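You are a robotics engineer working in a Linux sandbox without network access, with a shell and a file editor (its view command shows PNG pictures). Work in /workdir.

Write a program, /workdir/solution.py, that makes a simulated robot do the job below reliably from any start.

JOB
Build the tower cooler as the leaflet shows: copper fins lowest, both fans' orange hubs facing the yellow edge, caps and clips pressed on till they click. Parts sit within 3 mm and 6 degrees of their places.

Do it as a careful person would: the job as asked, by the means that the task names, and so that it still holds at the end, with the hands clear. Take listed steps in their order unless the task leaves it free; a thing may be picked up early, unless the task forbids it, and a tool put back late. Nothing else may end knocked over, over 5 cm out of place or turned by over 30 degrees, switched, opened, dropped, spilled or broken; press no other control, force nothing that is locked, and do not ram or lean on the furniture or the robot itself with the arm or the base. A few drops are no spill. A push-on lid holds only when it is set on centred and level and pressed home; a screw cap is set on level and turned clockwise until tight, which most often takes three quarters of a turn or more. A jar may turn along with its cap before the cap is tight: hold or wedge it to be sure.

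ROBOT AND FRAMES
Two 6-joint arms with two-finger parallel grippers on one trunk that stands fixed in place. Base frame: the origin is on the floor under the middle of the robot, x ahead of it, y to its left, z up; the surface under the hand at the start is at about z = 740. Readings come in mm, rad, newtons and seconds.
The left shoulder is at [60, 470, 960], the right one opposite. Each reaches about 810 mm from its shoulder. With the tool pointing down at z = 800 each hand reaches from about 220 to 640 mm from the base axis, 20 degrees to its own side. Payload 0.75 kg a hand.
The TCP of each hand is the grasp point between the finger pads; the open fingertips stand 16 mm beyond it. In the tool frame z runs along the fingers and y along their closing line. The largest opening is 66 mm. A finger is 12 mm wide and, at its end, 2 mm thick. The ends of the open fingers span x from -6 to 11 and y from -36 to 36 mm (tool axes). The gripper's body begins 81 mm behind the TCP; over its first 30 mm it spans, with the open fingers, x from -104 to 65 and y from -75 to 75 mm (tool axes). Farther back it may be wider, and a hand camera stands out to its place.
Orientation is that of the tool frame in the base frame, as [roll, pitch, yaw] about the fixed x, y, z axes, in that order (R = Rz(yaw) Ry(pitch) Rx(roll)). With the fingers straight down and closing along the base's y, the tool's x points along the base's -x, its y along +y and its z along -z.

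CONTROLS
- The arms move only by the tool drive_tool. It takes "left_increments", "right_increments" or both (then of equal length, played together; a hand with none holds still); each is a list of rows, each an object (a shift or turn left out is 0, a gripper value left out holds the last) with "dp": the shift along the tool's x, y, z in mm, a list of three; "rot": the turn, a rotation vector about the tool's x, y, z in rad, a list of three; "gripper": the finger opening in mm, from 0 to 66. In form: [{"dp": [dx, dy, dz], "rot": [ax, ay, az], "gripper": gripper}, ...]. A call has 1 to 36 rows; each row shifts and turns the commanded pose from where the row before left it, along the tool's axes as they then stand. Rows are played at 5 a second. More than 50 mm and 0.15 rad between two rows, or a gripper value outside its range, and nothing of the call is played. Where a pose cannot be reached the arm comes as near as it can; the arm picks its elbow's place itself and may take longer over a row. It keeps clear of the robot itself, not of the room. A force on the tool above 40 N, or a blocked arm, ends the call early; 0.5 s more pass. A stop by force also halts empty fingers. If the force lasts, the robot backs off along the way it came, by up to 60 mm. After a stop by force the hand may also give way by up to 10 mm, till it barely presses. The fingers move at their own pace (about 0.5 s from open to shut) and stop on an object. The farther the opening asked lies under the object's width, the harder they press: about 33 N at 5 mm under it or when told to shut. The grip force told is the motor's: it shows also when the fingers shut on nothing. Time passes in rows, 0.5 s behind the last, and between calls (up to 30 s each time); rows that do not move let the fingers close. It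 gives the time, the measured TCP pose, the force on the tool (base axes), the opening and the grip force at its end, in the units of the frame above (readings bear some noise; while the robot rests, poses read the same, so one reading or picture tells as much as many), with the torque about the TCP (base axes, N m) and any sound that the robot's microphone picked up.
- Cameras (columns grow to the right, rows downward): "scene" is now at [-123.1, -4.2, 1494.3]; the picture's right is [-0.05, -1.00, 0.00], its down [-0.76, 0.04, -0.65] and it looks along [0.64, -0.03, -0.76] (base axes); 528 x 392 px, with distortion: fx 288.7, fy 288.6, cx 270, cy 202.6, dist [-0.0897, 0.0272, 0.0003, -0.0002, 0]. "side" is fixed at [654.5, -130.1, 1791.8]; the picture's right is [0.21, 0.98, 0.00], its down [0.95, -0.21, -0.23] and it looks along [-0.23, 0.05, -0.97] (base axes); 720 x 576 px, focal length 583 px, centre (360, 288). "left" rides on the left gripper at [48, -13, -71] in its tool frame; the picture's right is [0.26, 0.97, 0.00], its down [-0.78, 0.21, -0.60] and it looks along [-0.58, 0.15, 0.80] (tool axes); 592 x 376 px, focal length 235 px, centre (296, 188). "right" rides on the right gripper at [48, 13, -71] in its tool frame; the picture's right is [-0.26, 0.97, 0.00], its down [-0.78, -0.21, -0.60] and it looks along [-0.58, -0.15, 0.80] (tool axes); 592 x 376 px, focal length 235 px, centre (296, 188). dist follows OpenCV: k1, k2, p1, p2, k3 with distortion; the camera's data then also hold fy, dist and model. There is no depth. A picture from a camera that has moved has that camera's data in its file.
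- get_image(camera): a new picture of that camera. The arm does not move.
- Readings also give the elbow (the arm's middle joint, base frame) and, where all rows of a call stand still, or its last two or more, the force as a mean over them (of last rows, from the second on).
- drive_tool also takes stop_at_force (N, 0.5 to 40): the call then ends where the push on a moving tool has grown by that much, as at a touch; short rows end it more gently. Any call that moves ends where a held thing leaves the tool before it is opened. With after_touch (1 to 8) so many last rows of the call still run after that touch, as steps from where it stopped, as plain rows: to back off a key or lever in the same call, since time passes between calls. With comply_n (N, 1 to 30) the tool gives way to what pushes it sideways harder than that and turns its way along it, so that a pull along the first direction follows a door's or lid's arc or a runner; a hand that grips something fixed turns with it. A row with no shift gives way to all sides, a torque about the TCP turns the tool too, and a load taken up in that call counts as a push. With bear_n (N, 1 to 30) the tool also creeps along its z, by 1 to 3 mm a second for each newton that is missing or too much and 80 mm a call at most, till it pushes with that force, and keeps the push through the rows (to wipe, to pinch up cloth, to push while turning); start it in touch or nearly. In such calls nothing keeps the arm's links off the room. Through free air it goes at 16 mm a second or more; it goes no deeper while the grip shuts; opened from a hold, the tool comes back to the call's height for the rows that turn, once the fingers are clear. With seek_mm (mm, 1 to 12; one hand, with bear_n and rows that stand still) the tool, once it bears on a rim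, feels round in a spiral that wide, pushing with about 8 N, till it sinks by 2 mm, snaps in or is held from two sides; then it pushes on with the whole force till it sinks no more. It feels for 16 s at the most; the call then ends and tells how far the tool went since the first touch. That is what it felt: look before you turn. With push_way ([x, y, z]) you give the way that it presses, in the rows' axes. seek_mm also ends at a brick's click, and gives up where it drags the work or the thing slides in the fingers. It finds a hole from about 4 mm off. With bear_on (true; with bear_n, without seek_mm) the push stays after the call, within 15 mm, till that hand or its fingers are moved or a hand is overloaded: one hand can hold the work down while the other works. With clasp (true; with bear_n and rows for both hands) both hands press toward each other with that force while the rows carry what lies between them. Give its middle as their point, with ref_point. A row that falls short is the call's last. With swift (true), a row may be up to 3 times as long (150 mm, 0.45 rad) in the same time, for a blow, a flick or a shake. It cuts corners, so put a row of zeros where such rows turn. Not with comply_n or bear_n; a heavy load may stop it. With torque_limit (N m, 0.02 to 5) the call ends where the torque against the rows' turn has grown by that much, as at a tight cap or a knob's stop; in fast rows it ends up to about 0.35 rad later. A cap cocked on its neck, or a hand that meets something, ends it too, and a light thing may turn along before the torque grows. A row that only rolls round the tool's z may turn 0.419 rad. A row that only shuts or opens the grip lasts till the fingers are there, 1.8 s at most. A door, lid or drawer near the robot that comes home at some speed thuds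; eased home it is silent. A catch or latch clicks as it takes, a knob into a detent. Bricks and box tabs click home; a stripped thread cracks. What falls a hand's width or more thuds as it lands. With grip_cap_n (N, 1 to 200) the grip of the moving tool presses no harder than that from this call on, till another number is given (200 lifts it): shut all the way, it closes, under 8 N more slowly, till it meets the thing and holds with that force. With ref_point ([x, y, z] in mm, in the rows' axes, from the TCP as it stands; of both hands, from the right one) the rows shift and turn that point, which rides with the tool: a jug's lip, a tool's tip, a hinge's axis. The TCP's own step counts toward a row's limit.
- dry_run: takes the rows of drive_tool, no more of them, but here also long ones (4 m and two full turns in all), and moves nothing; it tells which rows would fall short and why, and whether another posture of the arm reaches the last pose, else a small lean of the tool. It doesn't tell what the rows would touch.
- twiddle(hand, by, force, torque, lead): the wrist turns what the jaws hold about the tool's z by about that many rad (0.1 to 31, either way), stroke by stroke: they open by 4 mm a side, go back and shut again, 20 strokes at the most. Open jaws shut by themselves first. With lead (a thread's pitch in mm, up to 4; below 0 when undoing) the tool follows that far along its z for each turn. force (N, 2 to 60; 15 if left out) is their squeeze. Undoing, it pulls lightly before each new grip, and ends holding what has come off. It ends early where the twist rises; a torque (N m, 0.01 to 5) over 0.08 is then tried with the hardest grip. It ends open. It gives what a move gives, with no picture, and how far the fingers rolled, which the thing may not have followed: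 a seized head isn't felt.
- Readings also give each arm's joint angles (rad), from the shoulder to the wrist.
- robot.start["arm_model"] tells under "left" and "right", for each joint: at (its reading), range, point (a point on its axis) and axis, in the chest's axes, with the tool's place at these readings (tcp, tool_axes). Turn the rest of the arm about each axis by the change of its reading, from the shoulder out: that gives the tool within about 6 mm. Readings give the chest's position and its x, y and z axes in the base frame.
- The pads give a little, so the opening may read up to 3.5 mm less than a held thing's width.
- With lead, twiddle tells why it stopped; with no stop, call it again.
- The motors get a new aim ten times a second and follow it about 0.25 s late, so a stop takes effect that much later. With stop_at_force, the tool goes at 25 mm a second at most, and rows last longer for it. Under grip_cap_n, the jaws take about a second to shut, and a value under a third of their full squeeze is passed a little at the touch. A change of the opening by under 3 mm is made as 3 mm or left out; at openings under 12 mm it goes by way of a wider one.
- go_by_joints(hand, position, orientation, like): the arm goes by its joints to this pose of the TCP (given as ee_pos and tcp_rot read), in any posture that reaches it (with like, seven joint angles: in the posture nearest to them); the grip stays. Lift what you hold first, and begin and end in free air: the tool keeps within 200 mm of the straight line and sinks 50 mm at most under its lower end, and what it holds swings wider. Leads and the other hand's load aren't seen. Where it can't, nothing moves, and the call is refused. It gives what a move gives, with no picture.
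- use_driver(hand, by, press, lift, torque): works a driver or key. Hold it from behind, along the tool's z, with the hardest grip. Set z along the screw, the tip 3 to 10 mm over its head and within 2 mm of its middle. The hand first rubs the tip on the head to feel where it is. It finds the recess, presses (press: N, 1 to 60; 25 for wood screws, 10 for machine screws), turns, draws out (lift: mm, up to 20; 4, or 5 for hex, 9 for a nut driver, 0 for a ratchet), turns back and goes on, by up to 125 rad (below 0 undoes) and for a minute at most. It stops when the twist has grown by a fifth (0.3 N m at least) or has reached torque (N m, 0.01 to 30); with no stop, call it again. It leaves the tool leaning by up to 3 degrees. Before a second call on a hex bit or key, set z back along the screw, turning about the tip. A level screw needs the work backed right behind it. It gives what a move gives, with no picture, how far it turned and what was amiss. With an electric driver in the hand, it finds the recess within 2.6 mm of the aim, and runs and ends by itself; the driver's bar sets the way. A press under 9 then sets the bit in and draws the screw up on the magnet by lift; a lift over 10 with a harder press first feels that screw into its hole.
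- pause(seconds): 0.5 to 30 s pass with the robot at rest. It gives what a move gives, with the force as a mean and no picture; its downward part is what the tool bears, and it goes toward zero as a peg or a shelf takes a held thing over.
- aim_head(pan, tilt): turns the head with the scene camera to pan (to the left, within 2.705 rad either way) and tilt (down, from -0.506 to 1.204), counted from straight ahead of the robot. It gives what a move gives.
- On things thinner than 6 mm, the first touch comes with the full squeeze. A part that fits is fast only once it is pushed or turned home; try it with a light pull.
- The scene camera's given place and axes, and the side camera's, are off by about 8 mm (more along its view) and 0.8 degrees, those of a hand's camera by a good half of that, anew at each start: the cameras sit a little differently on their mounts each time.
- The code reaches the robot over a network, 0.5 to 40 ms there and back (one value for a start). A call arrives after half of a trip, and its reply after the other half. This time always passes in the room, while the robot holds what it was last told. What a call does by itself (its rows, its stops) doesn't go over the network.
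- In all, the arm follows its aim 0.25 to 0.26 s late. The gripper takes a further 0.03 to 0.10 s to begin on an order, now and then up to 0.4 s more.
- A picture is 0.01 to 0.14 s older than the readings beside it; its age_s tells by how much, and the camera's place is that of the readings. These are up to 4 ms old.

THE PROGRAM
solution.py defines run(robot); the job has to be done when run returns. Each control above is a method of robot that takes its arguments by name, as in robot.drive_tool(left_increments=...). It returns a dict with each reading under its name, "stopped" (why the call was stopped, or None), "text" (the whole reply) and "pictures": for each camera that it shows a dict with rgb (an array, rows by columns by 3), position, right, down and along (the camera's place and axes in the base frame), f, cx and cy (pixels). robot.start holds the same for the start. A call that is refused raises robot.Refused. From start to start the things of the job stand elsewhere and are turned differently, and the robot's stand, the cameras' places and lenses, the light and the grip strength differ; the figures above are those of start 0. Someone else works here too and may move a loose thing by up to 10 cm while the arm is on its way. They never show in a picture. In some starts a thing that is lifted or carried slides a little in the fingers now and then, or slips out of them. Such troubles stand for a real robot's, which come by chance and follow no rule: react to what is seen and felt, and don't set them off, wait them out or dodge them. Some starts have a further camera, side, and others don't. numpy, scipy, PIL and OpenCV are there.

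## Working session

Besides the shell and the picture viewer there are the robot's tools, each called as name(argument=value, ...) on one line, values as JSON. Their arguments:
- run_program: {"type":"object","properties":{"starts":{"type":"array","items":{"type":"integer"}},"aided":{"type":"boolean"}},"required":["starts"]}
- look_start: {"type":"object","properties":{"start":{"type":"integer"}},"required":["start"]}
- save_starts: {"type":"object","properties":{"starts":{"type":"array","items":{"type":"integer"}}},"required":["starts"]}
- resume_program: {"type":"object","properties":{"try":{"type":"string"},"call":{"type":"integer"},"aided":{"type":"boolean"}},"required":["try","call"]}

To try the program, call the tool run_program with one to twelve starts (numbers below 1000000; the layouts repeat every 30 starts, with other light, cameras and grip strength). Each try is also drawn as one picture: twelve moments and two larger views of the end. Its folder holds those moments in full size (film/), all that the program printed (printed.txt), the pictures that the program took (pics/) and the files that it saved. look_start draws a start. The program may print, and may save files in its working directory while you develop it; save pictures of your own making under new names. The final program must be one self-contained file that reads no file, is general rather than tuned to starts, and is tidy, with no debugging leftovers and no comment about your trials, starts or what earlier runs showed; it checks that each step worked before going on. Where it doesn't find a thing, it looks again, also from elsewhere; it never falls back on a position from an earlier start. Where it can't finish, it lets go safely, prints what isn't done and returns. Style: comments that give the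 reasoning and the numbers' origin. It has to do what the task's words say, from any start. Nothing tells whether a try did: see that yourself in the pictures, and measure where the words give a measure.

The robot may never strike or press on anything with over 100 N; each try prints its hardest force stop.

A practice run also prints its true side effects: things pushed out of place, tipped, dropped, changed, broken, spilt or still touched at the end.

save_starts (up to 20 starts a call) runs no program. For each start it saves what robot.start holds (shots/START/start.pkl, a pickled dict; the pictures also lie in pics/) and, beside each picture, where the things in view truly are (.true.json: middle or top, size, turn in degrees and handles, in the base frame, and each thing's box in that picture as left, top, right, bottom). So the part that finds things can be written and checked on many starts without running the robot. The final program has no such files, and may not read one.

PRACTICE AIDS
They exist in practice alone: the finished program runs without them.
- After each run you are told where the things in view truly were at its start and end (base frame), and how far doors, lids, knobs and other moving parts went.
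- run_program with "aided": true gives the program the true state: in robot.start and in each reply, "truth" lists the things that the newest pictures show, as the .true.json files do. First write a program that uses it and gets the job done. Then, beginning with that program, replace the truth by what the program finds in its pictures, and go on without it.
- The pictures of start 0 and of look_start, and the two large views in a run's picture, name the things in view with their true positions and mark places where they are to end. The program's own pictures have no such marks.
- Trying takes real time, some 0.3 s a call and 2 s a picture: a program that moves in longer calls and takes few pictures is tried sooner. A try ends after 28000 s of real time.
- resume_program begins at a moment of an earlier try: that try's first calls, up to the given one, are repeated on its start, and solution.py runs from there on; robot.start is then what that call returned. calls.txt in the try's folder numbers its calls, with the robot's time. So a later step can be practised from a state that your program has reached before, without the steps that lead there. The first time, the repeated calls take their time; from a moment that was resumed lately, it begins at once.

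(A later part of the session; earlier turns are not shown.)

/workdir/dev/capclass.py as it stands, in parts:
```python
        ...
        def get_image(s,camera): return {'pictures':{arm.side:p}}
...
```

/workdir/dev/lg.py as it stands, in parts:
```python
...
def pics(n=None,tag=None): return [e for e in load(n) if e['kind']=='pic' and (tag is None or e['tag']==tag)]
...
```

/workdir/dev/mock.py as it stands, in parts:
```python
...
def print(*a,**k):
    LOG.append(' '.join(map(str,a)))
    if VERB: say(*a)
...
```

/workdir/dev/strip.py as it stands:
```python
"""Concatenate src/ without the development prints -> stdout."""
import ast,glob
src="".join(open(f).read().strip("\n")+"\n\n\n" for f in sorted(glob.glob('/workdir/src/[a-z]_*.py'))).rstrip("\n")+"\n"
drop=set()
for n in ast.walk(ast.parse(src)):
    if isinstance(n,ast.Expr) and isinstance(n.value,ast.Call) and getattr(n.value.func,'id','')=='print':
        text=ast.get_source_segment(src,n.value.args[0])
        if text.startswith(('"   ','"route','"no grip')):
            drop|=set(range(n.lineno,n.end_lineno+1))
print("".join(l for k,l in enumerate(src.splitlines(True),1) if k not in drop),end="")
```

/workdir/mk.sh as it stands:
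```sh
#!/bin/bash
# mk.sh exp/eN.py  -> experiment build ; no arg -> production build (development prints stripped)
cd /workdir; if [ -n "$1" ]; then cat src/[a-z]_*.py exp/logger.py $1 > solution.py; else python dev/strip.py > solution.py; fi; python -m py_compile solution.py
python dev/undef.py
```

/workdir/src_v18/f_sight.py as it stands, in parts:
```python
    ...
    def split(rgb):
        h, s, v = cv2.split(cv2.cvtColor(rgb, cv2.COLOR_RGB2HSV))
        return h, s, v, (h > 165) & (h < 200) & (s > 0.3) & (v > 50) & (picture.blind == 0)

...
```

```bash
cd /workdir && ls runs/085_start343/pics/*.png | tail -62 | xargs -n1 basename | tr '\n' ' '; echo; cat dev/cl.py | head -40; cat src/l_fitting.py | cut -c1-220
```

```text
608_right.png 626_right.png 631_left.png 635_right.png 637_right.png 643_right.png 645_right.png 647_left.png 649_left.png 659_left.png 661_left.png 679_right.png 681_right.png 687_right.png 690_right.png 692_left.png 695_left.png 705_left.png 707_left.png 726_left.png 730_right.png 732_right.png 735_left.png 738_right.png 741_left.png 743_left.png 745_left.png 747_left.png 749_left.png 752_left.png 754_left.png 756_left.png 758_left.png 760_left.png 762_left.png 764_left.png 766_left.png 768_left.png 770_left.png 772_left.png 775_right.png 777_right.png 781_left.png 783_left.png 785_left.png 787_left.png 789_left.png 791_left.png 793_left.png 795_left.png 797_left.png 800_right.png 802_right.png 805_left.png 808_left.png 815_left.png 817_left.png 820_right.png 823_left.png 825_left.png 828_right.png 830_right.png 
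import sys; sys.path.insert(0,'/workdir/dev')
from rl import *
n,st,a=int(sys.argv[1]),int(sys.argv[2]),int(sys.argv[3]); b=int(sys.argv[4]) if len(sys.argv)>4 else 10**6
L=rlog(n,st); ims=[]; lab=[]
if a<0: a+=L[-1]['n']
for e in L:
    if not a<=e['n']<=b: continue
    o=e['out']
    if e['name']=='get_image': ims.append(bgr(o['pictures'][e['kw']['camera']])); lab.append(e['n']); print(e['n'],'pic',e['kw']['camera']); continue
    for h in('left','right'):
        if h+'_increments' in e['kw']:
            R=e['kw'][h+'_increments']; snd=[l for l in o['text'].split('\n') if 'sound' in l.lower() or 'heard' in l.lower() or 'click' in l.lower()]
            print(e['n'],h[0],len(R),'d',np.sum([r.get('dp',[0,0,0]) for r in R],0).round(1),'pos',o[h+'_ee_pos'],'F',o[h+'_force'],'w',o[h+'_gripper_width'],o[h+'_grasp_force'],{k:v for k,v in e['kw'].items() if 'incr' not in k} or '',o['stopped'] or '',snd or '')
if ims: mont(ims[-9:],3,'/workdir/v/cl.png',labels=lab[-9:])


# ======================================================================================
# Fitting a part to the tower.  The rods' pointed tips catch a hole from 1.5 mm off, and the
# pockets' sloping rims a fan from 2 mm off.  The arm gives by about 1 mm for each newton,
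# so aiming some millimetres past a rim is a gentle way to feel whether the load got by it.
# ======================================================================================
NUDGES = [(0, 0)] * 3 + [(1.3, 0), (-1.3, 0), (0, 1.3), (0, -1.3)]      # fresh looks first, then a little aside


class Fitter(Hauler):
    def vantages(self, arm, T, point):
        """Up to three different poses near T, the best first, from which the camera fixes this point of the
        tower as it looks past the load.  The load should not be held out toward the bench's edge for that."""
        picture, options = copy.copy(arm.picture), [(np.inf, T)]
        lever, safe = np.c_[np.eye(3), np.cross(np.eye(3), point)][:2], max((T @ arm.grasp)[0, 3] - self.brink, 0)
        for aside in lattice((-50, -25, 0, 25, 60, 100), range(-125, 126, 25), (0, 30)):
            pose = shift(*aside[0] * unit(T[:3, 0] * (1, 1, 0)) + aside[1] * T[:3, 1] + aside[2] * UP) @ T
            if not arm.reaches(pose, 3):
                continue
            picture.camera = pose @ arm.mount
            e = picture.edges_of(self.tower, self.core.pose, [(SHAPES[arm.load.kind], pose @ arm.grasp)])
            if len(e) > 40:
                J = picture.linearise(e, self.core.pose)[2]
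                variance = inv(J.T @ (J * e[:, 13:]) / 9 + np.diag(np.array([10, 10, 1.5, 0.004, 0.004, 0.1]) ** -2.0))
                doubt = np.trace(lever @ variance @ lever.T) + (0.004 * norm(aside)) ** 2
                options.append((doubt + 0.04 * max((T - pose)[0, 3] - safe, 0), pose))
        chosen = []
        for _, pose in sorted(options, key=lambda option: option[0]):
            if len(chosen) < 3 and all(norm((pose - other)[:2, 3]) > 45 for other in chosen):
                chosen.append(pose)
        return chosen

    def seated(self, arm, seat):
        """The hand's pose with its load on this seat."""
        return self.core.pose @ seat @ inv(arm.grasp)

    def height_over(self, arm, T):
        return (arm.pose @ arm.grasp - T @ arm.grasp)[2, 3]

    def take_aim(self, arm, seat, entry, attempt):
        """Look at the load and the tower from over the place where they first meet, `entry` above the seat.
        The same view would give the same error again, so the next attempt takes another."""
        poses = self.vantages(arm, shift(z=entry + 18) @ self.seated(arm, seat), seat[:3, 3] + entry * UP)
        self.other(arm).park()
        arm.travel(poses[attempt % len(poses)])
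        picture = self.regard_load(arm)
        if not self.measure(picture, self.core, 10, (-4, 0, 4), [(SHAPES[arm.load.kind], arm.pose @ arm.grasp)], least=0.45):
            raise self.lose(self.core)

    def hover(self, arm, T, entry):
        """Come down to just over `entry`.  Ever smaller steps keep the joints' friction on one side,
        so that each step can correct the last."""
        for height in (16, 11, 8, 6, 4.5, 3, 2):
            arm.move(shift(z=entry + height) @ T, pace=15)
            miss = (arm.pose @ arm.grasp - T @ arm.grasp)[:3, 3]
            if height <= 6 and norm(miss[:2]) < 0.5:
                break
        print("   hover h", height, "miss", miss - entry * UP)

    def sinks(self, arm, T, height, slack):
        """Lower the load to this height over pose T; whether it gets within `slack` of it."""
        arm.move(shift(z=height) @ T, pace=5 if self.height_over(arm, T) - height < 25 else 10, free=False)
        print("   sinks to %.1f: %.1f" % (height, self.height_over(arm, T)), (offset(T, arm.pose) * (1, 1, 0, 57, 57, 57))[[0, 1, 3, 4, 5]], arm.clicked)
        return self.height_over(arm, T) < height + slack

    def thread(self, arm, seat):
        """Slide a plate down the six rods."""
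        entry = ROD_TOP - seat[2, 3]
        for attempt, nudge in enumerate(NUDGES):
            self.take_aim(arm, seat, entry, attempt)
            T = self.seated(arm, seat @ shift(*nudge))
            self.hover(arm, T, entry)
            if self.sinks(arm, T, entry - 9, 4.5) and (self.sinks(arm, T, -3, 6.5) or self.sinks(arm, T, -10, 13.5)):
                return
            arm.move(shift(z=entry + 18) @ T, pace=10)
        raise Trouble("the %s does not go onto the rods" % arm.load.kind)

    def stir(self, arm, T, force, radius):
        """Bear down from the present height over pose T and circle, which lets a load slide off a slope or a ledge."""
        T, k = shift(z=(arm.pose - T)[2, 3]) @ T, np.arange(13)
        places = radius * np.minimum(1, (12 - k) / 4)[:, None] * np.c_[np.cos(k * np.pi / 4), np.sin(k * np.pi / 4)]
        arm.follow([arm.joints_for(shift(*place) @ T) for place in places], free=False, press=force)

    def works_down(self, arm, T, force, radius, height):
        """Stir for as long as the load keeps sinking; whether it gets down to this height over pose T."""
        stalls = 0
        while stalls < 2:
            before = self.height_over(arm, T)
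            self.stir(arm, T, force, radius + stalls)
            print("   stir %.1f -> %.1f" % (before, self.height_over(arm, T)), (arm.pose - T)[:2, 3], arm.reply[arm.side + "_force"], arm.clicked)
            if self.height_over(arm, T) < height:
                return True
            stalls += before - self.height_over(arm, T) < 1
        return False

    def creep(self, arm, T, height):
        """Lower the load toward this height over pose T, in steps so small that a contact does not
        push the hand aside; how far above it the load stays."""
        before, now = np.inf, self.height_over(arm, T)
        while now > height + 1 and before - now > 0.8:
            arm.move(shift(z=max(now - 4, height - 1)) @ T, pace=5, free=False)
            before, now = now, self.height_over(arm, T)
        print("   hop %.1f" % now, (inv(self.core.pose) @ arm.pose @ arm.grasp)[:2, 3], arm.reply[arm.side + "_force"])
        return now - height

    def slot(self, arm, seat):
        """Lower a fan into its pocket.  It keeps clear of the packs, whose edges would catch it, steps
        inward to miss the pocket's rim, and then outward to miss the deck's edge."""
        def place(outward):
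            return self.seated(arm, shift(along, (outward + aside) * np.sign(seat[1, 3])) @ seat)

        entry, rim = STACK_TOP - seat[2, 3], POCKET_DEPTH
        for attempt, tries in enumerate(([(0, 0), (0, 1.2), (1.5, 0), (-1.5, 0)], [(0, 0), (0, -1.2), (3, 0), (-3, 0)])):
            along = aside = 0
            self.take_aim(arm, seat, entry, attempt)
            self.hover(arm, place(3.5), entry)
            for along, aside in tries if self.sinks(arm, place(3.5), entry - 10, 5) else ():
                self.hover(arm, place(2.5), rim)
                arm.move(shift(z=rim - 0.5) @ place(0.5), pace=5, free=False)
                if self.creep(arm, place(0.3), rim - 4) < 1.8:
                    arm.move(shift(z=rim - 4) @ place(1.8), free=False)
                    if self.creep(arm, place(1.8), 0) < 3 or self.works_down(arm, place(1.8), 4, 1.5, 3):
                        # A fan that rests on a corner swings in the fingers and only seems to sink.
                        self.regard_load(arm)
                        if lean(arm.pose @ arm.grasp) < 4 * DEG:
                            return
            arm.move(shift(z=entry + 18) @ place(3.5), pace=12)
        raise Trouble("the fan does not go into its pocket")

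    def push(self, arm, T, forces):
        """Push straight down over pose T with each force in turn, until there is a click."""
        for force in forces:
            if arm.clicked or abs(arm.reply[arm.side + "_force"][2]) > 33:      # the robot stops itself at 40 N
                break
            q = arm.joints_for(shift(z=(arm.pose - T)[2, 3]) @ T)
            lead = arm.strain(q, -force * UP)
            arm.drive([q - sag(q) + lead + np.clip(lead / 0.01, -1, 1) * PLAY] * 2)
            print("   push", force, (arm.pose - T)[:3, 3], arm.reply[arm.side + "_force"], arm.opening, arm.clicked)
        arm.relax()

    def snap_on(self, arm, seat):
        """Put a cap or a clip on its rod, and push as hard as the pads' friction allows."""
        entry = ROD_TOP - seat[2, 3]
        first = entry + 5 * (arm.load.kind == "clip")       # its legs meet the fans before that
        arm.clicked = False
        for attempt, nudge in enumerate(NUDGES):
            self.take_aim(arm, seat, first, attempt)
            T = self.seated(arm, seat) @ shift(*nudge)
            self.hover(arm, T, first)
            self.sinks(arm, T, entry - 3, 0)
            # A cap that is pushed while it sits on the rod's point cocks; a clip is kept square by its legs.
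            if self.works_down(arm, T, 3, 1.5, 3.5) or self.height_over(arm, T) < 5 or arm.clicked or arm.load.kind == "clip":
                self.push(arm, T, (6, 9, 12, 14))
                if arm.clicked or self.height_over(arm, T) < 4:
                    return
            arm.move(shift(z=first + 18) @ T, pace=10)
        raise Trouble("the %s does not go onto its rod" % arm.load.kind)

    def press_home(self, arm, kind, seat):
        """Press on the top with the shut fingertips.  Their lower corner goes on the middle, or the part would cock."""
        pose, T = self.core.pose @ seat, self.seated(arm, seat)
        corner = min(carry(T, [TIP + (x, 0, 0.057 * x) for x in (-4.5, 4.5)]), key=lambda point: point[2])
        T = shift(*np.r_[pose[:2, 3], corners_of(kind, pose)[:, 2].max()] - corner) @ T
        self.other(arm).park()
        arm.travel(shift(z=22) @ T, grip=0)
        self.hover(arm, T, 3)
        arm.move(T, pace=4, free=False)
        self.push(arm, T, (6, 10, 14, 18, 22, 26, 30))
        arm.move(shift(z=22) @ T)

    def tug(self, arm, seat):
        """Grip the part on its rod and pull lightly; whether it is fast.  If not, push it on afresh."""
        T = self.core.pose @ seat @ inv(arm.held)
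        arm.move(shift(z=25) @ T, grip=arm.hold.width + 9)
        self.hover(arm, T, 0)
        arm.move(shift(z=0.5) @ T, free=False)
        arm.set_grip(0)
        T = arm.pose
        arm.move(shift(z=5.5) @ T, pace=3, free=False)
        rise = (arm.pose - T)[2, 3]
        print("   tug", rise, arm.opening, arm.reply[arm.side + "_force"])
        if rise > 2.5:
            self.works_down(arm, T, 3, 1, 2)
        self.push(arm, T, (6, 9, 12, 14))
        arm.set_grip(arm.hold.width + 9)
        arm.move(shift(z=25) @ T)
        return rise < 2

    def snaps_home(self, arm, kind, seat):
        """Press on a cap or a clip until it has clicked or proves fast; whether it does."""
        for _ in range(3):
            with contextlib.suppress(Trouble):      # the robot's own stop on force only ends one press
                if not arm.clicked:
                    self.press_home(arm, kind, seat)
                if arm.clicked or self.tug(arm, seat):
                    return True
        return arm.clicked

    def views_of_seat(self, arm, kind, seat):
        """Pictures of a seat: from where the hand has let go, and then from the sides.  Only its face shows how a fan stands."""
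        pose = self.core.pose @ seat
        arm.travel(arm.drawn_in(shift(z=ROD_TOP - seat[2, 3] + 20) @ self.seated(arm, seat)), floor=TABLE + ROD_TOP + 18)
        if kind != "fan":
            yield self.look(arm)
        inward = heading(self.core.pose, 1) + np.pi * (seat[1, 3] > 0)
        for aside in (0, 0.7, -0.7):
            looker = min(self.arms, key=lambda arm: abs(wrap(inward + aside - np.arctan2(*(pose[:2, 3] - arm.shoulder[:2])[::-1]))))
            yield self.view(looker, corners_of(kind, pose).mean(0), 190, inward + aside)

    def over_seat(self, arm, kind, seat):
        """Look for a part on its seat, above it, or (a fan) with one end on the pocket's wall; a sighting, or None."""
        places = [shift(z=rise) for rise in np.arange(0, POCKET_DEPTH + 4 if kind == "fan" else ROD_TOP - seat[2, 3] + 4, 5)]
        if kind == "fan":
            places += [shift(end * x, 0, 7) @ turn(y=-end * swing * DEG) for end in (-1, 1) for x, swing in ((3, 6), (5, 11), (12, 11), (22, 13))]
        elif kind in PLATES:    # if it is missing, the layer below looks just like it
            places.append(shift(z=-LAYER))
        least = 0.55
        for picture in filter(None, self.views_of_seat(arm, kind, seat)):
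            self.measure(picture, self.core, 8, (0,), [(SHAPES[kind], self.core.pose @ seat)])
            home, screens = self.core.pose @ seat, [(self.tower, self.core.pose)]
            fits = [picture.fit(SHAPES[kind], home @ place, (2, 1.5, 2.5, 0.03, 0.03, 0.02), screens=screens) for place in places]
            fit = max(fits, key=lambda fit: fit.share + 0.1 * (fit is fits[0]))
            print("   over_seat", kind, round(fit.share, 2), round(fit.seen), fits.index(fit), offset(home, fit.pose) * (1, 1, 1, 57, 57, 57))
            if fit.share > least and (fit.pose - home)[2, 3] > -LAYER / 4:
                return Sighting(picture, kind, fit, screens)
            least = max(least, fit.share)       # a poorer view does not overrule one that shows the seat empty
        return None

    def is_on(self, arm, part, seat, felt):
        """Whether a part that has left the hand is on its seat; if not, it is loose again.  What was
        felt to go on is doubted only if it is seen elsewhere."""
        def near():
            home = self.core.pose @ seat
            print("   near", offset(home, part.pose) * (1, 1, 1, 57, 57, 57))
            return (norm(middle(part) - centre_of(part.kind, home)) < (4.5 if part.kind == "fan" or not felt else 7)
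                    and (part.kind != "fan" or norm(offset(home, part.pose)[3:]) < 5 * DEG))

        sighting = self.over_seat(arm, part.kind, seat)
        if sighting is None:
            felt &= part.kind not in PLATES     # these always show well
            if self.find_again(part, everywhere=not felt):
                return False
            if not felt:
                raise Failure("a %s has been dropped and cannot be found" % part.kind)
            return True
        part.lay(sighting.pose, False)
        if near() and sighting.hub > -0.3:
            return True
        # One picture tells a distance poorly.
        if part.kind != "cap" and (near() if self.examine(part, [[sighting]]) else felt):
            return True
        self.loose.append(part)
        return False
```

```bash
cd /workdir && cat > dev/pics.py <<'EOF'
# dev/pics.py RUN START name name ... -> v/pics.png (3 columns)
import sys, cv2, numpy as np, glob
d='/workdir/runs/%03d_start%s/pics/'%(int(sys.argv[1]),sys.argv[2])
ims=[]
for n in sys.argv[3:]:
    f=glob.glob(d+'%03d_*.png'%int(n))[0]
    im=cv2.resize(cv2.imread(f),(592,376)); cv2.putText(im,f.split('/')[-1],(5,20),0,0.6,(0,255,255),2); ims.append(im)
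while len(ims)%3: ims.append(ims[0]*0)
cv2.imwrite('/workdir/v/pics.png',np.vstack([np.hstack(ims[i:i+3]) for i in range(0,len(ims),3)]))
EOF
python dev/pics.py 85 343 692 695 705 707 726 730 732 735 738; cat src/m_job.py | cut -c1-200
```

```text
# ======================================================================================
# The job.  These are the leaflet's steps, each with its seat on the core.
# ======================================================================================
STEPS = ([("cradle", shift(z=BLOCK_TOP))]
         + [(kind, shift(z=BLOCK_TOP + CRADLE_DECK + LAYER * k)) for k, kind in enumerate(["copper"] * 2 + ["aluminium"] * 4 + ["cover"])]
         + [("cap", shift(x, y, SOCKET_SEAT)) for x, y in PIPES]
         + [("fan", shift(0, y, BLOCK_TOP + POCKET_FLOOR)) for y in (-POCKET_Y, POCKET_Y)]
         + [("clip", shift(x, y, SOCKET_SEAT)) for x, y in POSTS])


class Builder(Fitter):
    def fit_part(self, kind, seat):
        """Fetch a part, put it on, and check it.  Only then does it count as part of the tower."""
        turns = {"fan": (0,), "cap": range(0, 360, 15)}.get(kind, (0, 180))     # those that make no difference
        arm, goal = self.fetch(kind, [(0, self.core.pose @ seat @ turn(z=a * DEG)) for a in turns], ROD_TOP - seat[2, 3] + 22)
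        part, seat, felt = arm.load, inv(self.core.pose) @ goal, True
        try:
            {"cap": self.snap_on, "clip": self.snap_on, "fan": self.slot}.get(kind, self.thread)(arm, seat)
        except Trouble:
            if arm.holds_on() or norm((arm.pose @ arm.grasp - self.core.pose @ seat)[:2, 3]) > 40:
                raise
            felt = False        # it slipped out over the tower, and may have fallen into place
        part.pose = self.core.pose @ seat
        self.lost.append(part)
        self.let_go(arm, 8)
        on = (kind in ("cap", "clip") and arm.clicked) or self.is_on(arm, part, seat, felt)
        self.lost.remove(part)
        if on and kind in ("cap", "clip") and not self.snaps_home(arm, kind, seat):
            self.loose.append(part)     # it is taken off and looked at afresh
            self.set_aside(part, NOWHERE)
            self.lose(part)
            raise Trouble("the %s does not click" % kind)
        if on:
            self.add_to_tower(kind, seat)

    def withdraw(self):
        """After trouble: note what has slipped away, and draw empty hands back."""
        for arm in self.arms:
            if arm.load is not None:
                for _ in range(2):      # the robot ends the first call at once if it only then finds the part gone
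                    with contextlib.suppress(Trouble):
                        arm.set_grip(0)
                if arm.holds_on():
                    continue
                part, arm.load = arm.load, None
                part.pose = arm.pose @ arm.grasp
                self.lost.append(part)
            elif arm.grip == 0 and arm.opening > 1:
                arm.set_grip(min(WIDEST, arm.opening + 10))
            if norm((arm.pose - self.other(arm).pose)[:3, 3]) < 150:
                arm.move(arm.drawn_in(arm.pose @ shift(z=-60)), pace=15)
            elif arm.lowest(arm.pose) < CRUISE - 10:
                arm.move(arm.raised(arm.pose), pace=15)

    def ways_down(self, arm):
        """How the load can be set on the mat: as nearly upright as the grip allows, or at last just as it hangs.
        If it has slid up the fingers, their tips meet the mat for it."""
        kind = arm.load.kind
        rests = [on_mat(kind, tilt) for tilt in (0, 10, 90, 100, 180)] + [pointing_down(0.0) @ arm.grasp]
        rests = [shift(z=TABLE - arm.lowest(rest @ inv(arm.grasp))) @ rest for rest in rests]
        return [rest for rest in rests[:-1] if corners_of(kind, rest)[:, 2].min() < TABLE + 5] + rests[-1:]

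    def unload(self):
        """Set down what is still in hand, if possible not where a lost part may have got to."""
        unsure = sum((footprint(part.kind, part.pose, 100) for part in self.lost), NOWHERE)
        for arm in [arm for arm in self.arms if arm.load is not None]:
            for reserved, rest in itertools.product((unsure, NOWHERE), self.ways_down(arm)):
                _, goal = self.best_goal(arm, arm.grasp, arm.hold.width, self.handy_spots(arm.load, rest, reserved, arm), 25)
                if goal is not None:
                    self.put(arm, goal)
                    break
            else:
                raise Failure("there is no room to set the %s down" % arm.load.kind)

    def recover(self, kind):
        """Get back to a state in which the hands are empty, and the parts' places are known and fit for a grip.
        Trouble with a part that can wait is left for later: it may be easier once others are gone."""
        self.withdraw()
        self.unload()
        for _ in range(15):
            for part in sorted(self.lost, key=lambda part: part is not self.core):
                if self.find_again(part, everywhere=part.kind in ("core", kind)):
                    self.lost.remove(part)
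                    self.sited &= part is not self.core
                elif part is self.core:
                    raise Failure("the core cannot be found")
            if not any(self.set_right(part) for part in self.loose if part.awkward):
                return
        raise Failure("a part has fallen and cannot be set right")

    def build(self):
        self.survey()
        for number, (kind, seat) in enumerate(STEPS):
            self.do_step(number, kind, seat)

    def do_step(self, number, kind, seat):
        for attempt in range(30):
            try:
                if attempt or self.lost:
                    self.recover(kind)
                if not self.sited:
                    self.site_core()
                if len(self.built) == number:
                    self.fit_part(kind, seat)
                if len(self.built) > number:
                    return
            except Trouble as trouble:
                print("Once more, as %s." % trouble)
        raise Failure("the %s could not be put on" % kind)

    def stand_back(self):
        """Set down whatever is in hand, and fold the arms clear of the work."""
        for _ in range(4):
            with contextlib.suppress(Trouble):
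                self.withdraw()
                self.unload()
                for arm in self.arms:
                    arm.park()
                return
        raise Failure("the hands cannot be drawn clear")
```

View /workdir/v/pics.png

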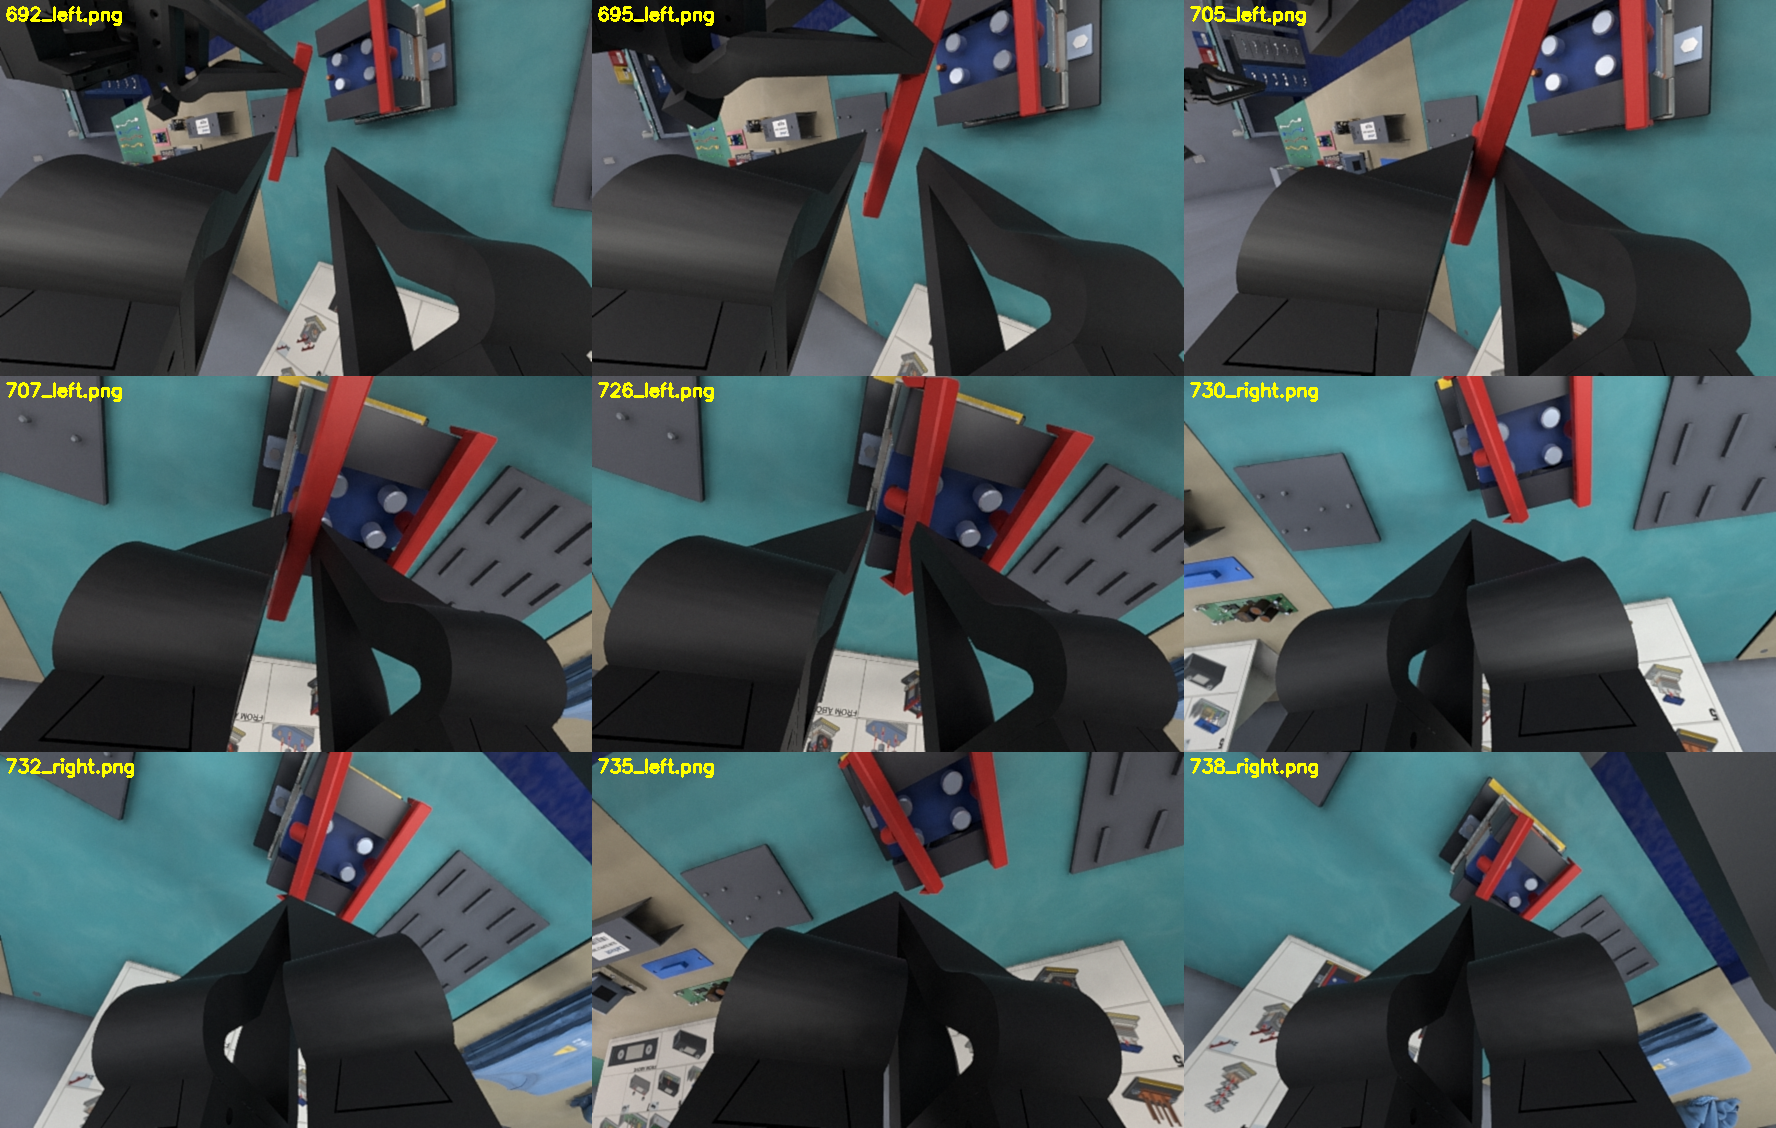

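```bash
cd /workdir && ./mk.sh exp/full.py && cat exp/full.py | head -40 && cat exp/e90.py | head -40
```

```text
def run(robot):
    r = Logged(robot); job(r, Builder(r))
def run(robot):
    r = Logged(robot); job(r, load_state(r, 82, 439, 313), upto=8, survey=False)
```

run_program(starts=[343,344], aided=true)

```text
start 343: the program ran to its end; ended at 1163 s after 788 calls; force stops 0; side effects: none; picture: runs/086_start343/film.png
truly, at the start (base frame, mm): cooler core middle [434.0, 51.0, 796.0], turned -81.0 degrees; fan cradle middle [575.0, 3.0, 751.0], turned 1.0 degrees; copper fin pack middle [382.0, 219.0, 759.0], turned -91.0 degrees; copper fin pack middle [458.0, 326.0, 759.0], turned -91.0 degrees; aluminium fin pack middle [308.0, 328.0, 759.0], turned -91.0 degrees; aluminium fin pack middle [457.0, 218.0, 759.0], turned -91.0 degrees; aluminium fin pack middle [307.0, 220.0, 759.0], turned -91.0 degrees; aluminium fin pack middle [383.0, 327.0, 759.0], turned -91.0 degrees; top cover middle [278.0, 108.0, 744.0], turned -169.0 degrees; cooler fan middle [461.0, -95.0, 780.0], turned 57.0 degrees; cooler fan middle [584.0, -325.0, 780.0], turned 76.0 degrees; pipe cap middle [254.0, -264.0, 746.0], turned -22.0 degrees; pipe cap middle [286.0, -262.0, 746.0], turned -131.0 degrees; pipe cap middle [326.0, 51.0, 746.0], turned -102.0 degrees; pipe cap middle [352.0, -295.0, 754.0], turned -93.0 degrees; fan clip middle [335.0, -104.0, 746.0], turned 154.0 degrees
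truly, at the end (base frame, mm): cooler core middle [329.0, 13.0, 796.0], turned -84.0 degrees; fan cradle middle [329.0, 12.0, 779.0], turned -84.0 degrees; copper fin pack middle [329.0, 13.0, 788.0], turned -84.0 degrees; copper fin pack middle [329.0, 13.0, 797.0], turned -84.0 degrees; aluminium fin pack middle [329.0, 13.0, 822.0], turned -84.0 degrees; aluminium fin pack middle [329.0, 13.0, 814.0], turned -84.0 degrees; aluminium fin pack middle [329.0, 13.0, 805.0], turned -84.0 degrees; aluminium fin pack middle [329.0, 13.0, 830.0], turned -84.0 degrees; top cover middle [329.0, 13.0, 839.0], turned 96.0 degrees; cooler fan middle [364.0, 16.0, 817.0], turned -126.0 degrees; cooler fan middle [294.0, 8.0, 817.0], turned -83.0 degrees; pipe cap middle [319.0, -5.0, 850.0], turned -2.0 degrees; pipe cap middle [339.0, 31.0, 850.0], turned 177.0 degrees; pipe cap middle [343.0, -3.0, 850.0], turned -143.0 degrees; pipe cap middle [316.0, 29.0, 850.0], turned -59.0 degrees; fan clip middle [326.0, 47.0, 856.0], turned -83.0 degrees
55 Once more, as the right arm cannot reach a pose.
562 Once more, as the fan sits oddly in the fingers.
573 Once more, as the fan is not where it was.
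788 built 16 cpu 100

start 344: the program ran to its end; ended at 1028 s after 708 calls; force stops 0; side effects: none; picture: runs/086_start344/film.png
truly, at the start (base frame, mm): cooler core middle [479.0, -60.0, 796.0], turned -89.0 degrees; fan cradle middle [370.0, -244.0, 751.0], turned 29.0 degrees; copper fin pack middle [402.0, 97.0, 759.0], turned -101.0 degrees; copper fin pack middle [497.0, 188.0, 759.0], turned -101.0 degrees; aluminium fin pack middle [350.0, 218.0, 759.0], turned -101.0 degrees; aluminium fin pack middle [475.0, 83.0, 759.0], turned -101.0 degrees; aluminium fin pack middle [328.0, 112.0, 759.0], turned -101.0 degrees; aluminium fin pack middle [423.0, 203.0, 759.0], turned -101.0 degrees; top cover middle [313.0, -35.0, 744.0], turned 124.0 degrees; cooler fan middle [587.0, -104.0, 780.0], turned -104.0 degrees; cooler fan middle [522.0, -262.0, 780.0], turned -16.0 degrees; pipe cap middle [672.0, -418.0, 746.0], turned 54.0 degrees; pipe cap middle [545.0, -212.0, 746.0], turned -113.0 degrees; pipe cap middle [652.0, -472.0, 746.0], turned -84.0 degrees; pipe cap middle [587.0, -366.0, 746.0], turned 35.0 degrees; fan clip middle [365.0, -394.0, 752.0], turned 169.0 degrees
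truly, at the end (base frame, mm): cooler core middle [360.0, -27.0, 796.0], turned -89.0 degrees; fan cradle middle [360.0, -27.0, 779.0], turned 91.0 degrees; copper fin pack middle [360.0, -27.0, 788.0], turned 91.0 degrees; copper fin pack middle [360.0, -27.0, 797.0], turned 91.0 degrees; aluminium fin pack middle [360.0, -27.0, 822.0], turned 91.0 degrees; aluminium fin pack middle [360.0, -27.0, 814.0], turned 91.0 degrees; aluminium fin pack middle [360.0, -27.0, 805.0], turned 91.0 degrees; aluminium fin pack middle [360.0, -27.0, 830.0], turned -89.0 degrees; top cover middle [360.0, -27.0, 839.0], turned 91.0 degrees; cooler fan middle [395.0, -26.0, 817.0], turned -89.0 degrees; cooler fan middle [325.0, -27.0, 817.0], turned -89.0 degrees; pipe cap middle [372.0, -44.0, 850.0], turned 115.0 degrees; pipe cap middle [348.0, -44.0, 850.0], turned -110.0 degrees; pipe cap middle [372.0, -10.0, 850.0], turned -20.0 degrees; pipe cap middle [348.0, -10.0, 850.0], turned 82.0 degrees; fan clip middle [361.0, -61.0, 856.0], turned -89.0 degrees
62 Once more, as the right arm stopped in row 16 (right hand): the held thing left the tool.
523 Once more, as the right arm stopped in row 5 (right hand): the held thing left the tool.
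708 built 16 cpu 72
```

```bash
cd /workdir && cat > solution.py <<'EOF'
def run(robot):
    s = robot.start
    print(s["text"][:900])
    for cam in ("left", "scene"):
        r = robot.get_image(camera=cam)
        for t in r.get("truth", []):
            if "clip" in str(t.get("name", t)) or "core" in str(t.get("name", t)) or "fan" in str(t.get("name", t)):
                print(cam, {k: v for k, v in t.items() if k not in ("box", "handles")})
EOF
sed -n 215,370p src/j_skills.py | cut -c1-200 | grep -v "^ *print" | sed -n 25,200p
```

```text
        flat = part.kind in ("fan", "cradle") and np.ptp(corners_of(part.kind, part.pose)[:, 2]) < 40 and middle(part)[2] < TABLE + 35
        roll = flat and self.best_roll(part, part.pose, self.room([part]))
        way = roll or (flat and self.push_to_roll(part))
        around = [p for p in self.loose if p is not part and not p.awkward and norm(middle(p) - middle(part)) < 150]
        if flat and not way and around:     # make room, beginning with the tallest and nearest
            self.set_aside(min(around, key=lambda p: norm(middle(p) - middle(part) - 100 * UP)), footprint(part.kind, part.pose, 110))
            return True
        way = way or self.best_shove(part)
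        if way is not None and not self.clear(way):
            if roll:
                self.roll_up(way)
            else:
                self.shove(way)
        return way is not None

    def turn_cap(self, cap):
        """Give a cap a quarter turn toward upright: take it with the hand leaning one way, and set it
        down with the hand leaning the other way.  It rocks the last 10 degrees by itself."""
        rest = shift(z=1) @ on_mat("cap", tilt_of(cap.pose) - 80)
        hemmed_in = not cap.flat and -4 < self.leeway[cells(middle(cap))] < 16      # too near a prop for leaning fingers
        if hemmed_in or not self.move_part(cap, lambda: self.plan(cap, self.handy_spots(cap, rest), 25, STEEP)):
            self.relay(cap, [(cost, self.arms[1], grip) for cost, grip in grips(cap, STEEP[:1], False) if not grip.hold.cost])

    def fetch(self, kind, goals, rise):
        """Take a part of this kind in a grip with which it can go to one of the goals: (arm, goal)."""
        for _ in range(10):
            parts = [part for part in self.loose if part.kind == kind and not part.awkward]
            if not parts:
                raise Failure("no %s can be found that lies fit for a grip" % kind)
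            parts.sort(key=lambda part: norm(part.pose[:3, 3] - self.core.pose[:3, 3]))
            upright = [part for part in parts if tilt_of(part.pose) == 0]
            ways = [way for way in (self.plan(part, goals, rise, GENTLE, True) for part in upright) if way]
            if ways:
                way = min(ways, key=lambda way: way.cost + 80 * len(self.lying_on(way.part)))
                if not self.clear(way):
                    self.pick(way.arm, way.part, way.grip)
                    return way.arm, way.goal
            elif upright:
                self.relay(upright[0], [(cost + self.best_goal(arm, grip.held, grip.hold.width, goals, rise)[0], arm, grip)
                                        for cost, grip in grips(upright[0], GENTLE, True) if not grip.skew for arm in self.arms])
            elif kind == "cap":
                self.turn_cap(parts[0])
            else:
                taken = self.fetch_lying_clip(parts, goals, rise)
                if taken:
                    return taken
        raise Trouble("no way to take the %s" % kind)

    # ---- turning a clip upright between the two hands
    def fetch_lying_clip(self, clips, goals, rise):
        """Returns (arm, goal), or None after a step that only prepares the way."""
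        def last_leg(taker):
            options = [(abs(pitch) + self.best_goal(taker, grip.held, OVER_BAR.width, goals, rise)[0], grip)
                       for pitch in GENTLE for grip in (Grip(OVER_BAR, flip, pitch * DEG) for flip in (0, np.pi))]
            return sorted((option for option in options if option[0] < np.inf), key=lambda option: option[0])[:3]

        onward = {giver: last_leg(self.other(giver)) for giver in self.arms}
        givers = [giver for giver in self.arms if onward[giver]]
        ways = [Way(cost + onward[giver][0][0] + 80 * len(self.lying_on(clip)), clip, giver, grip, None, blockers)
                for giver in givers for clip in clips for cost, grip, blockers in self.picks(giver, clip, GENTLE, True)]
        for way in sorted(ways, key=lambda way: way.cost)[:8]:
            _, pose, grip = self.meeting(way.arm, way.grip.held, onward[way.arm])
            if pose is not None:
                if self.clear(way):
                    return None
                self.pick(way.arm, way.part, way.grip)
                self.hand_over(way.arm, pose, grip)
                taker = self.other(way.arm)
                return taker, self.best_goal(taker, grip.held, OVER_BAR.width, goals, rise)[1]
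        return self.relay(clips[0], [(cost + onward[giver][0][0], giver, grip) for giver in givers
                                     for cost, grip in grips(clips[0], GENTLE, True) if not grip.skew and grip.hold.cost < 6])

    def meeting(self, giver, held, options):
        """Where the other hand can take the clip over with one of these (cost, grip): (cost, the clip's pose, grip)."""
        taker, best = self.other(giver), (np.inf, None, None)
        giving = carry(inv(held), hand_points(22))
        for cost, grip in options:
            if cKDTree(giving).query(carry(grip.tool, hand_points(grip.opening)))[0].min() < 9:
                continue
            # The giver's fingers should not stand between the taker's camera and the socket.
            cost += 10 * (carry(grip.held @ inv(held), TIP)[0] > 0)
            for yaw, roll, _ in lattice(np.arange(0, 360, 20), (35, 45, 55), 0):
                axes = turn(z=yaw * DEG) @ turn(y=roll * DEG)
                # Each hand keeps to its own side.
                if (axes @ (inv(held) - grip.tool))[1, 2] * np.sign(giver.shoulder[1]) < -1.1:
                    for place in lattice((330, 380, 430), (-80, 0, 80), TABLE + 210):
                        pose = shift(*place) @ axes
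                        T, U = pose @ inv(held), pose @ grip.tool
                        if giver.reaches(T, 25) and taker.reaches(U, 25):
                            total = cost + posture_cost(giver, T) + posture_cost(taker, U) + abs(roll - 45) / 5 + abs(place[1]) / 40
                            best = min(best, (total, pose, grip), key=lambda item: item[0])
        return best

    def hand_over(self, giver, pose, grip):
        """One hand holds the clip out, turned by half a right angle, and the other takes it from
        the side that is to be its top."""
        taker, clip = self.other(giver), giver.load
        giver.travel(pose @ inv(giver.grasp))
        self.regard_load(giver)
        pose = giver.pose @ giver.grasp
        # From afar the taker sees both ends of the bar.  The giver's fingers keep it square about its x.
        taker.travel(pose @ grip.tool @ shift(22, 0, -85), grip=grip.opening)
        for spread, slides in (((4, 4, 3, 0.008, 0.025, 0.06), (0, -6, 6)), ((1.5, 0.4, 0.5, 0.003, 0.01, 0.02), (0,))):
            picture = taker.look()
            fit = max((picture.fit(SHAPES["clip"], pose @ shift(y=slide), spread, (10, 6, 4, 2.5, 1.5), [(finger_shape(giver.opening), giver.pose)], pose)
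                       for slide in slides), key=lambda fit: fit.share)
            if fit.share > 0.45:
                pose = fit.pose
            taker.move(pose @ grip.tool @ shift(z=-20), pace=15)
        T = pose @ grip.tool
        for back in (12, 7, 3, 0):
            taker.move(T @ shift(z=-back), pace=8)
        miss = offset(T, taker.pose)
        taker.set_grip(0)
        if not -4 < taker.opening - grip.hold.width < 2:
            taker.set_grip(grip.opening)
            raise Trouble("the handover missed")
        taker.take(clip, grip, shift(-miss[0], 0, -miss[2]) @ grip.held)
        self.let_go(giver, 12)
        giver.move(giver.pose @ shift(z=-60), pace=15)
        giver.park()
        self.regard_load(taker)
```

resume_program(try="085_start343", call=661, aided=true)

```text
start 343: the program ran to its end; ended at 968 s after 2 calls; force stops 0; side effects: cool clip0 is still touched; picture: runs/087_start343/film.png
truly, at the start (base frame, mm): cooler core middle [434.0, 51.0, 796.0], turned -81.0 degrees; fan cradle middle [575.0, 3.0, 751.0], turned 1.0 degrees; copper fin pack middle [382.0, 219.0, 759.0], turned -91.0 degrees; copper fin pack middle [458.0, 326.0, 759.0], turned -91.0 degrees; aluminium fin pack middle [308.0, 328.0, 759.0], turned -91.0 degrees; aluminium fin pack middle [457.0, 218.0, 759.0], turned -91.0 degrees; aluminium fin pack middle [307.0, 220.0, 759.0], turned -91.0 degrees; aluminium fin pack middle [383.0, 327.0, 759.0], turned -91.0 degrees; top cover middle [278.0, 108.0, 744.0], turned -169.0 degrees; cooler fan middle [461.0, -95.0, 780.0], turned 57.0 degrees; cooler fan middle [584.0, -325.0, 780.0], turned 76.0 degrees; pipe cap middle [254.0, -264.0, 746.0], turned -22.0 degrees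; pipe cap middle [286.0, -262.0, 746.0], turned -131.0 degrees; pipe cap middle [326.0, 51.0, 746.0], turned -102.0 degrees; pipe cap middle [352.0, -295.0, 754.0], turned -93.0 degrees; fan clip middle [335.0, -104.0, 746.0], turned 154.0 degrees
truly, at the end (base frame, mm): cooler core middle [331.0, 8.0, 796.0], turned -85.0 degrees; fan cradle middle [330.0, 8.0, 779.0], turned -85.0 degrees; copper fin pack middle [330.0, 8.0, 788.0], turned -85.0 degrees; copper fin pack middle [330.0, 8.0, 797.0], turned -85.0 degrees; aluminium fin pack middle [331.0, 8.0, 822.0], turned -85.0 degrees; aluminium fin pack middle [331.0, 8.0, 814.0], turned -85.0 degrees; aluminium fin pack middle [330.0, 8.0, 805.0], turned -85.0 degrees; aluminium fin pack middle [331.0, 8.0, 830.0], turned -85.0 degrees; top cover middle [330.0, 8.0, 839.0], turned 95.0 degrees; cooler fan middle [366.0, 11.0, 817.0], turned -84.0 degrees; cooler fan middle [295.0, 5.0, 817.0], turned -85.0 degrees; pipe cap middle [320.0, -10.0, 850.0], turned -2.0 degrees; pipe cap middle [341.0, 26.0, 850.0], turned -111.0 degrees; pipe cap middle [344.0, -7.0, 850.0], turned -144.0 degrees; pipe cap middle [317.0, 24.0, 850.0], turned -57.0 degrees; fan clip middle [332.0, -28.0, 874.0], turned -85.0 degrees
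clock: 968.1
left_ee_pos: [338.5, -27.2, 889.3]
left_tcp_rot: [3.117, 0.042, -3.091]
left_force: [2.2, -4.6, 0.5]
left_torque: [0.03, 0.04, -0.01]
left_gripper_width: 10.7
left_grasp_force: 32.3
left_joint angles: [1.077, 0.894, 0.0, 0.719, -0.049, 1.534, 1.129]
left_elbow: [187.9, 231.0, 1102.2]
right_ee_pos: [268.3, -510.0, 959.0]
right_tcp_rot: [3.101, -0.012, 3.129]
right_force: [1.2, -0.7, -0.1]
right_torque: [0.01, 0.0, 0.02]
right_gripper_width: 20.8
right_grasp_force: 0.1
right_joint angles: [-0.225, -0.417, 0.0, 2.327, 0.038, 1.253, -0.225]
right_elbow: [-5.3, -455.0, 1258.0]
left joints allow a turn about the tool's z of: [4.189, -1.92]
chest position: [-0.0, -0.0, 959.9]
chest axes: [[1.0, 0.0, 0.0], [0.0, 1.0, 0.0], [0.0, 0.0, 1.0]]
head pan, tilt: [0.11, 0.899]
left {'name': 'cooler core', 'centre': [331.0, 8.0, 796.0], 'size': [130.0, 110.0, 112.0], 'yaw': -85.0, 'tilt': 0, 'foot_top_z': [740.0, 852.0]}
left {'name': 'fan cradle', 'centre': [330.0, 8.0, 779.0], 'size': [88.0, 102.0, 22.0], 'yaw': -85.0, 'tilt': 0, 'foot_top_z': [768.0, 790.0]}
left {'name': 'cooler fan', 'centre': [366.0, 11.0, 817.0], 'size': [80.0, 25.0, 80.0], 'yaw': -84.0, 'tilt': 0, 'foot_top_z': [777.0, 857.0]}
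left {'name': 'cooler fan', 'centre': [295.0, 5.0, 817.0], 'size': [80.0, 25.0, 80.0], 'yaw': -85.0, 'tilt': 0, 'foot_top_z': [777.0, 857.0]}
left {'name': 'fan clip', 'centre': [332.0, -28.0, 874.0], 'size': [12.0, 103.0, 24.0], 'yaw': -85.0, 'tilt': 1, 'foot_top_z': [861.0, 887.0]}
scene {'name': 'cooler core', 'centre': [331.0, 8.0, 796.0], 'size': [130.0, 110.0, 112.0], 'yaw': -85.0, 'tilt': 0, 'foot_top_z': [740.0, 852.0]}
scene {'name': 'fan cradle', 'centre': [330.0, 8.0, 779.0], 'size': [88.0, 102.0, 22.0], 'yaw': -85.0, 'tilt': 0, 'foot_top_z': [768.0, 790.0]}
scene {'name': 'cooler fan', 'centre': [366.0, 11.0, 817.0], 'size': [80.0, 25.0, 80.0], 'yaw': -84.0, 'tilt': 0, 'foot_top_z': [777.0, 857.0]}
scene {'name': 'cooler fan', 'centre': [295.0, 5.0, 817.0], 'size': [80.0, 25.0, 80.0], 'yaw': -85.0, 'tilt': 0, 'foot_top_z': [777.0, 857.0]}
scene {'name': 'fan clip', 'centre': [332.0, -28.0, 874.0], 'size': [12.0, 103.0, 24.0], 'yaw': -85.0, 'tilt': 1, 'foot_top_z': [861.0, 887.0]}
```

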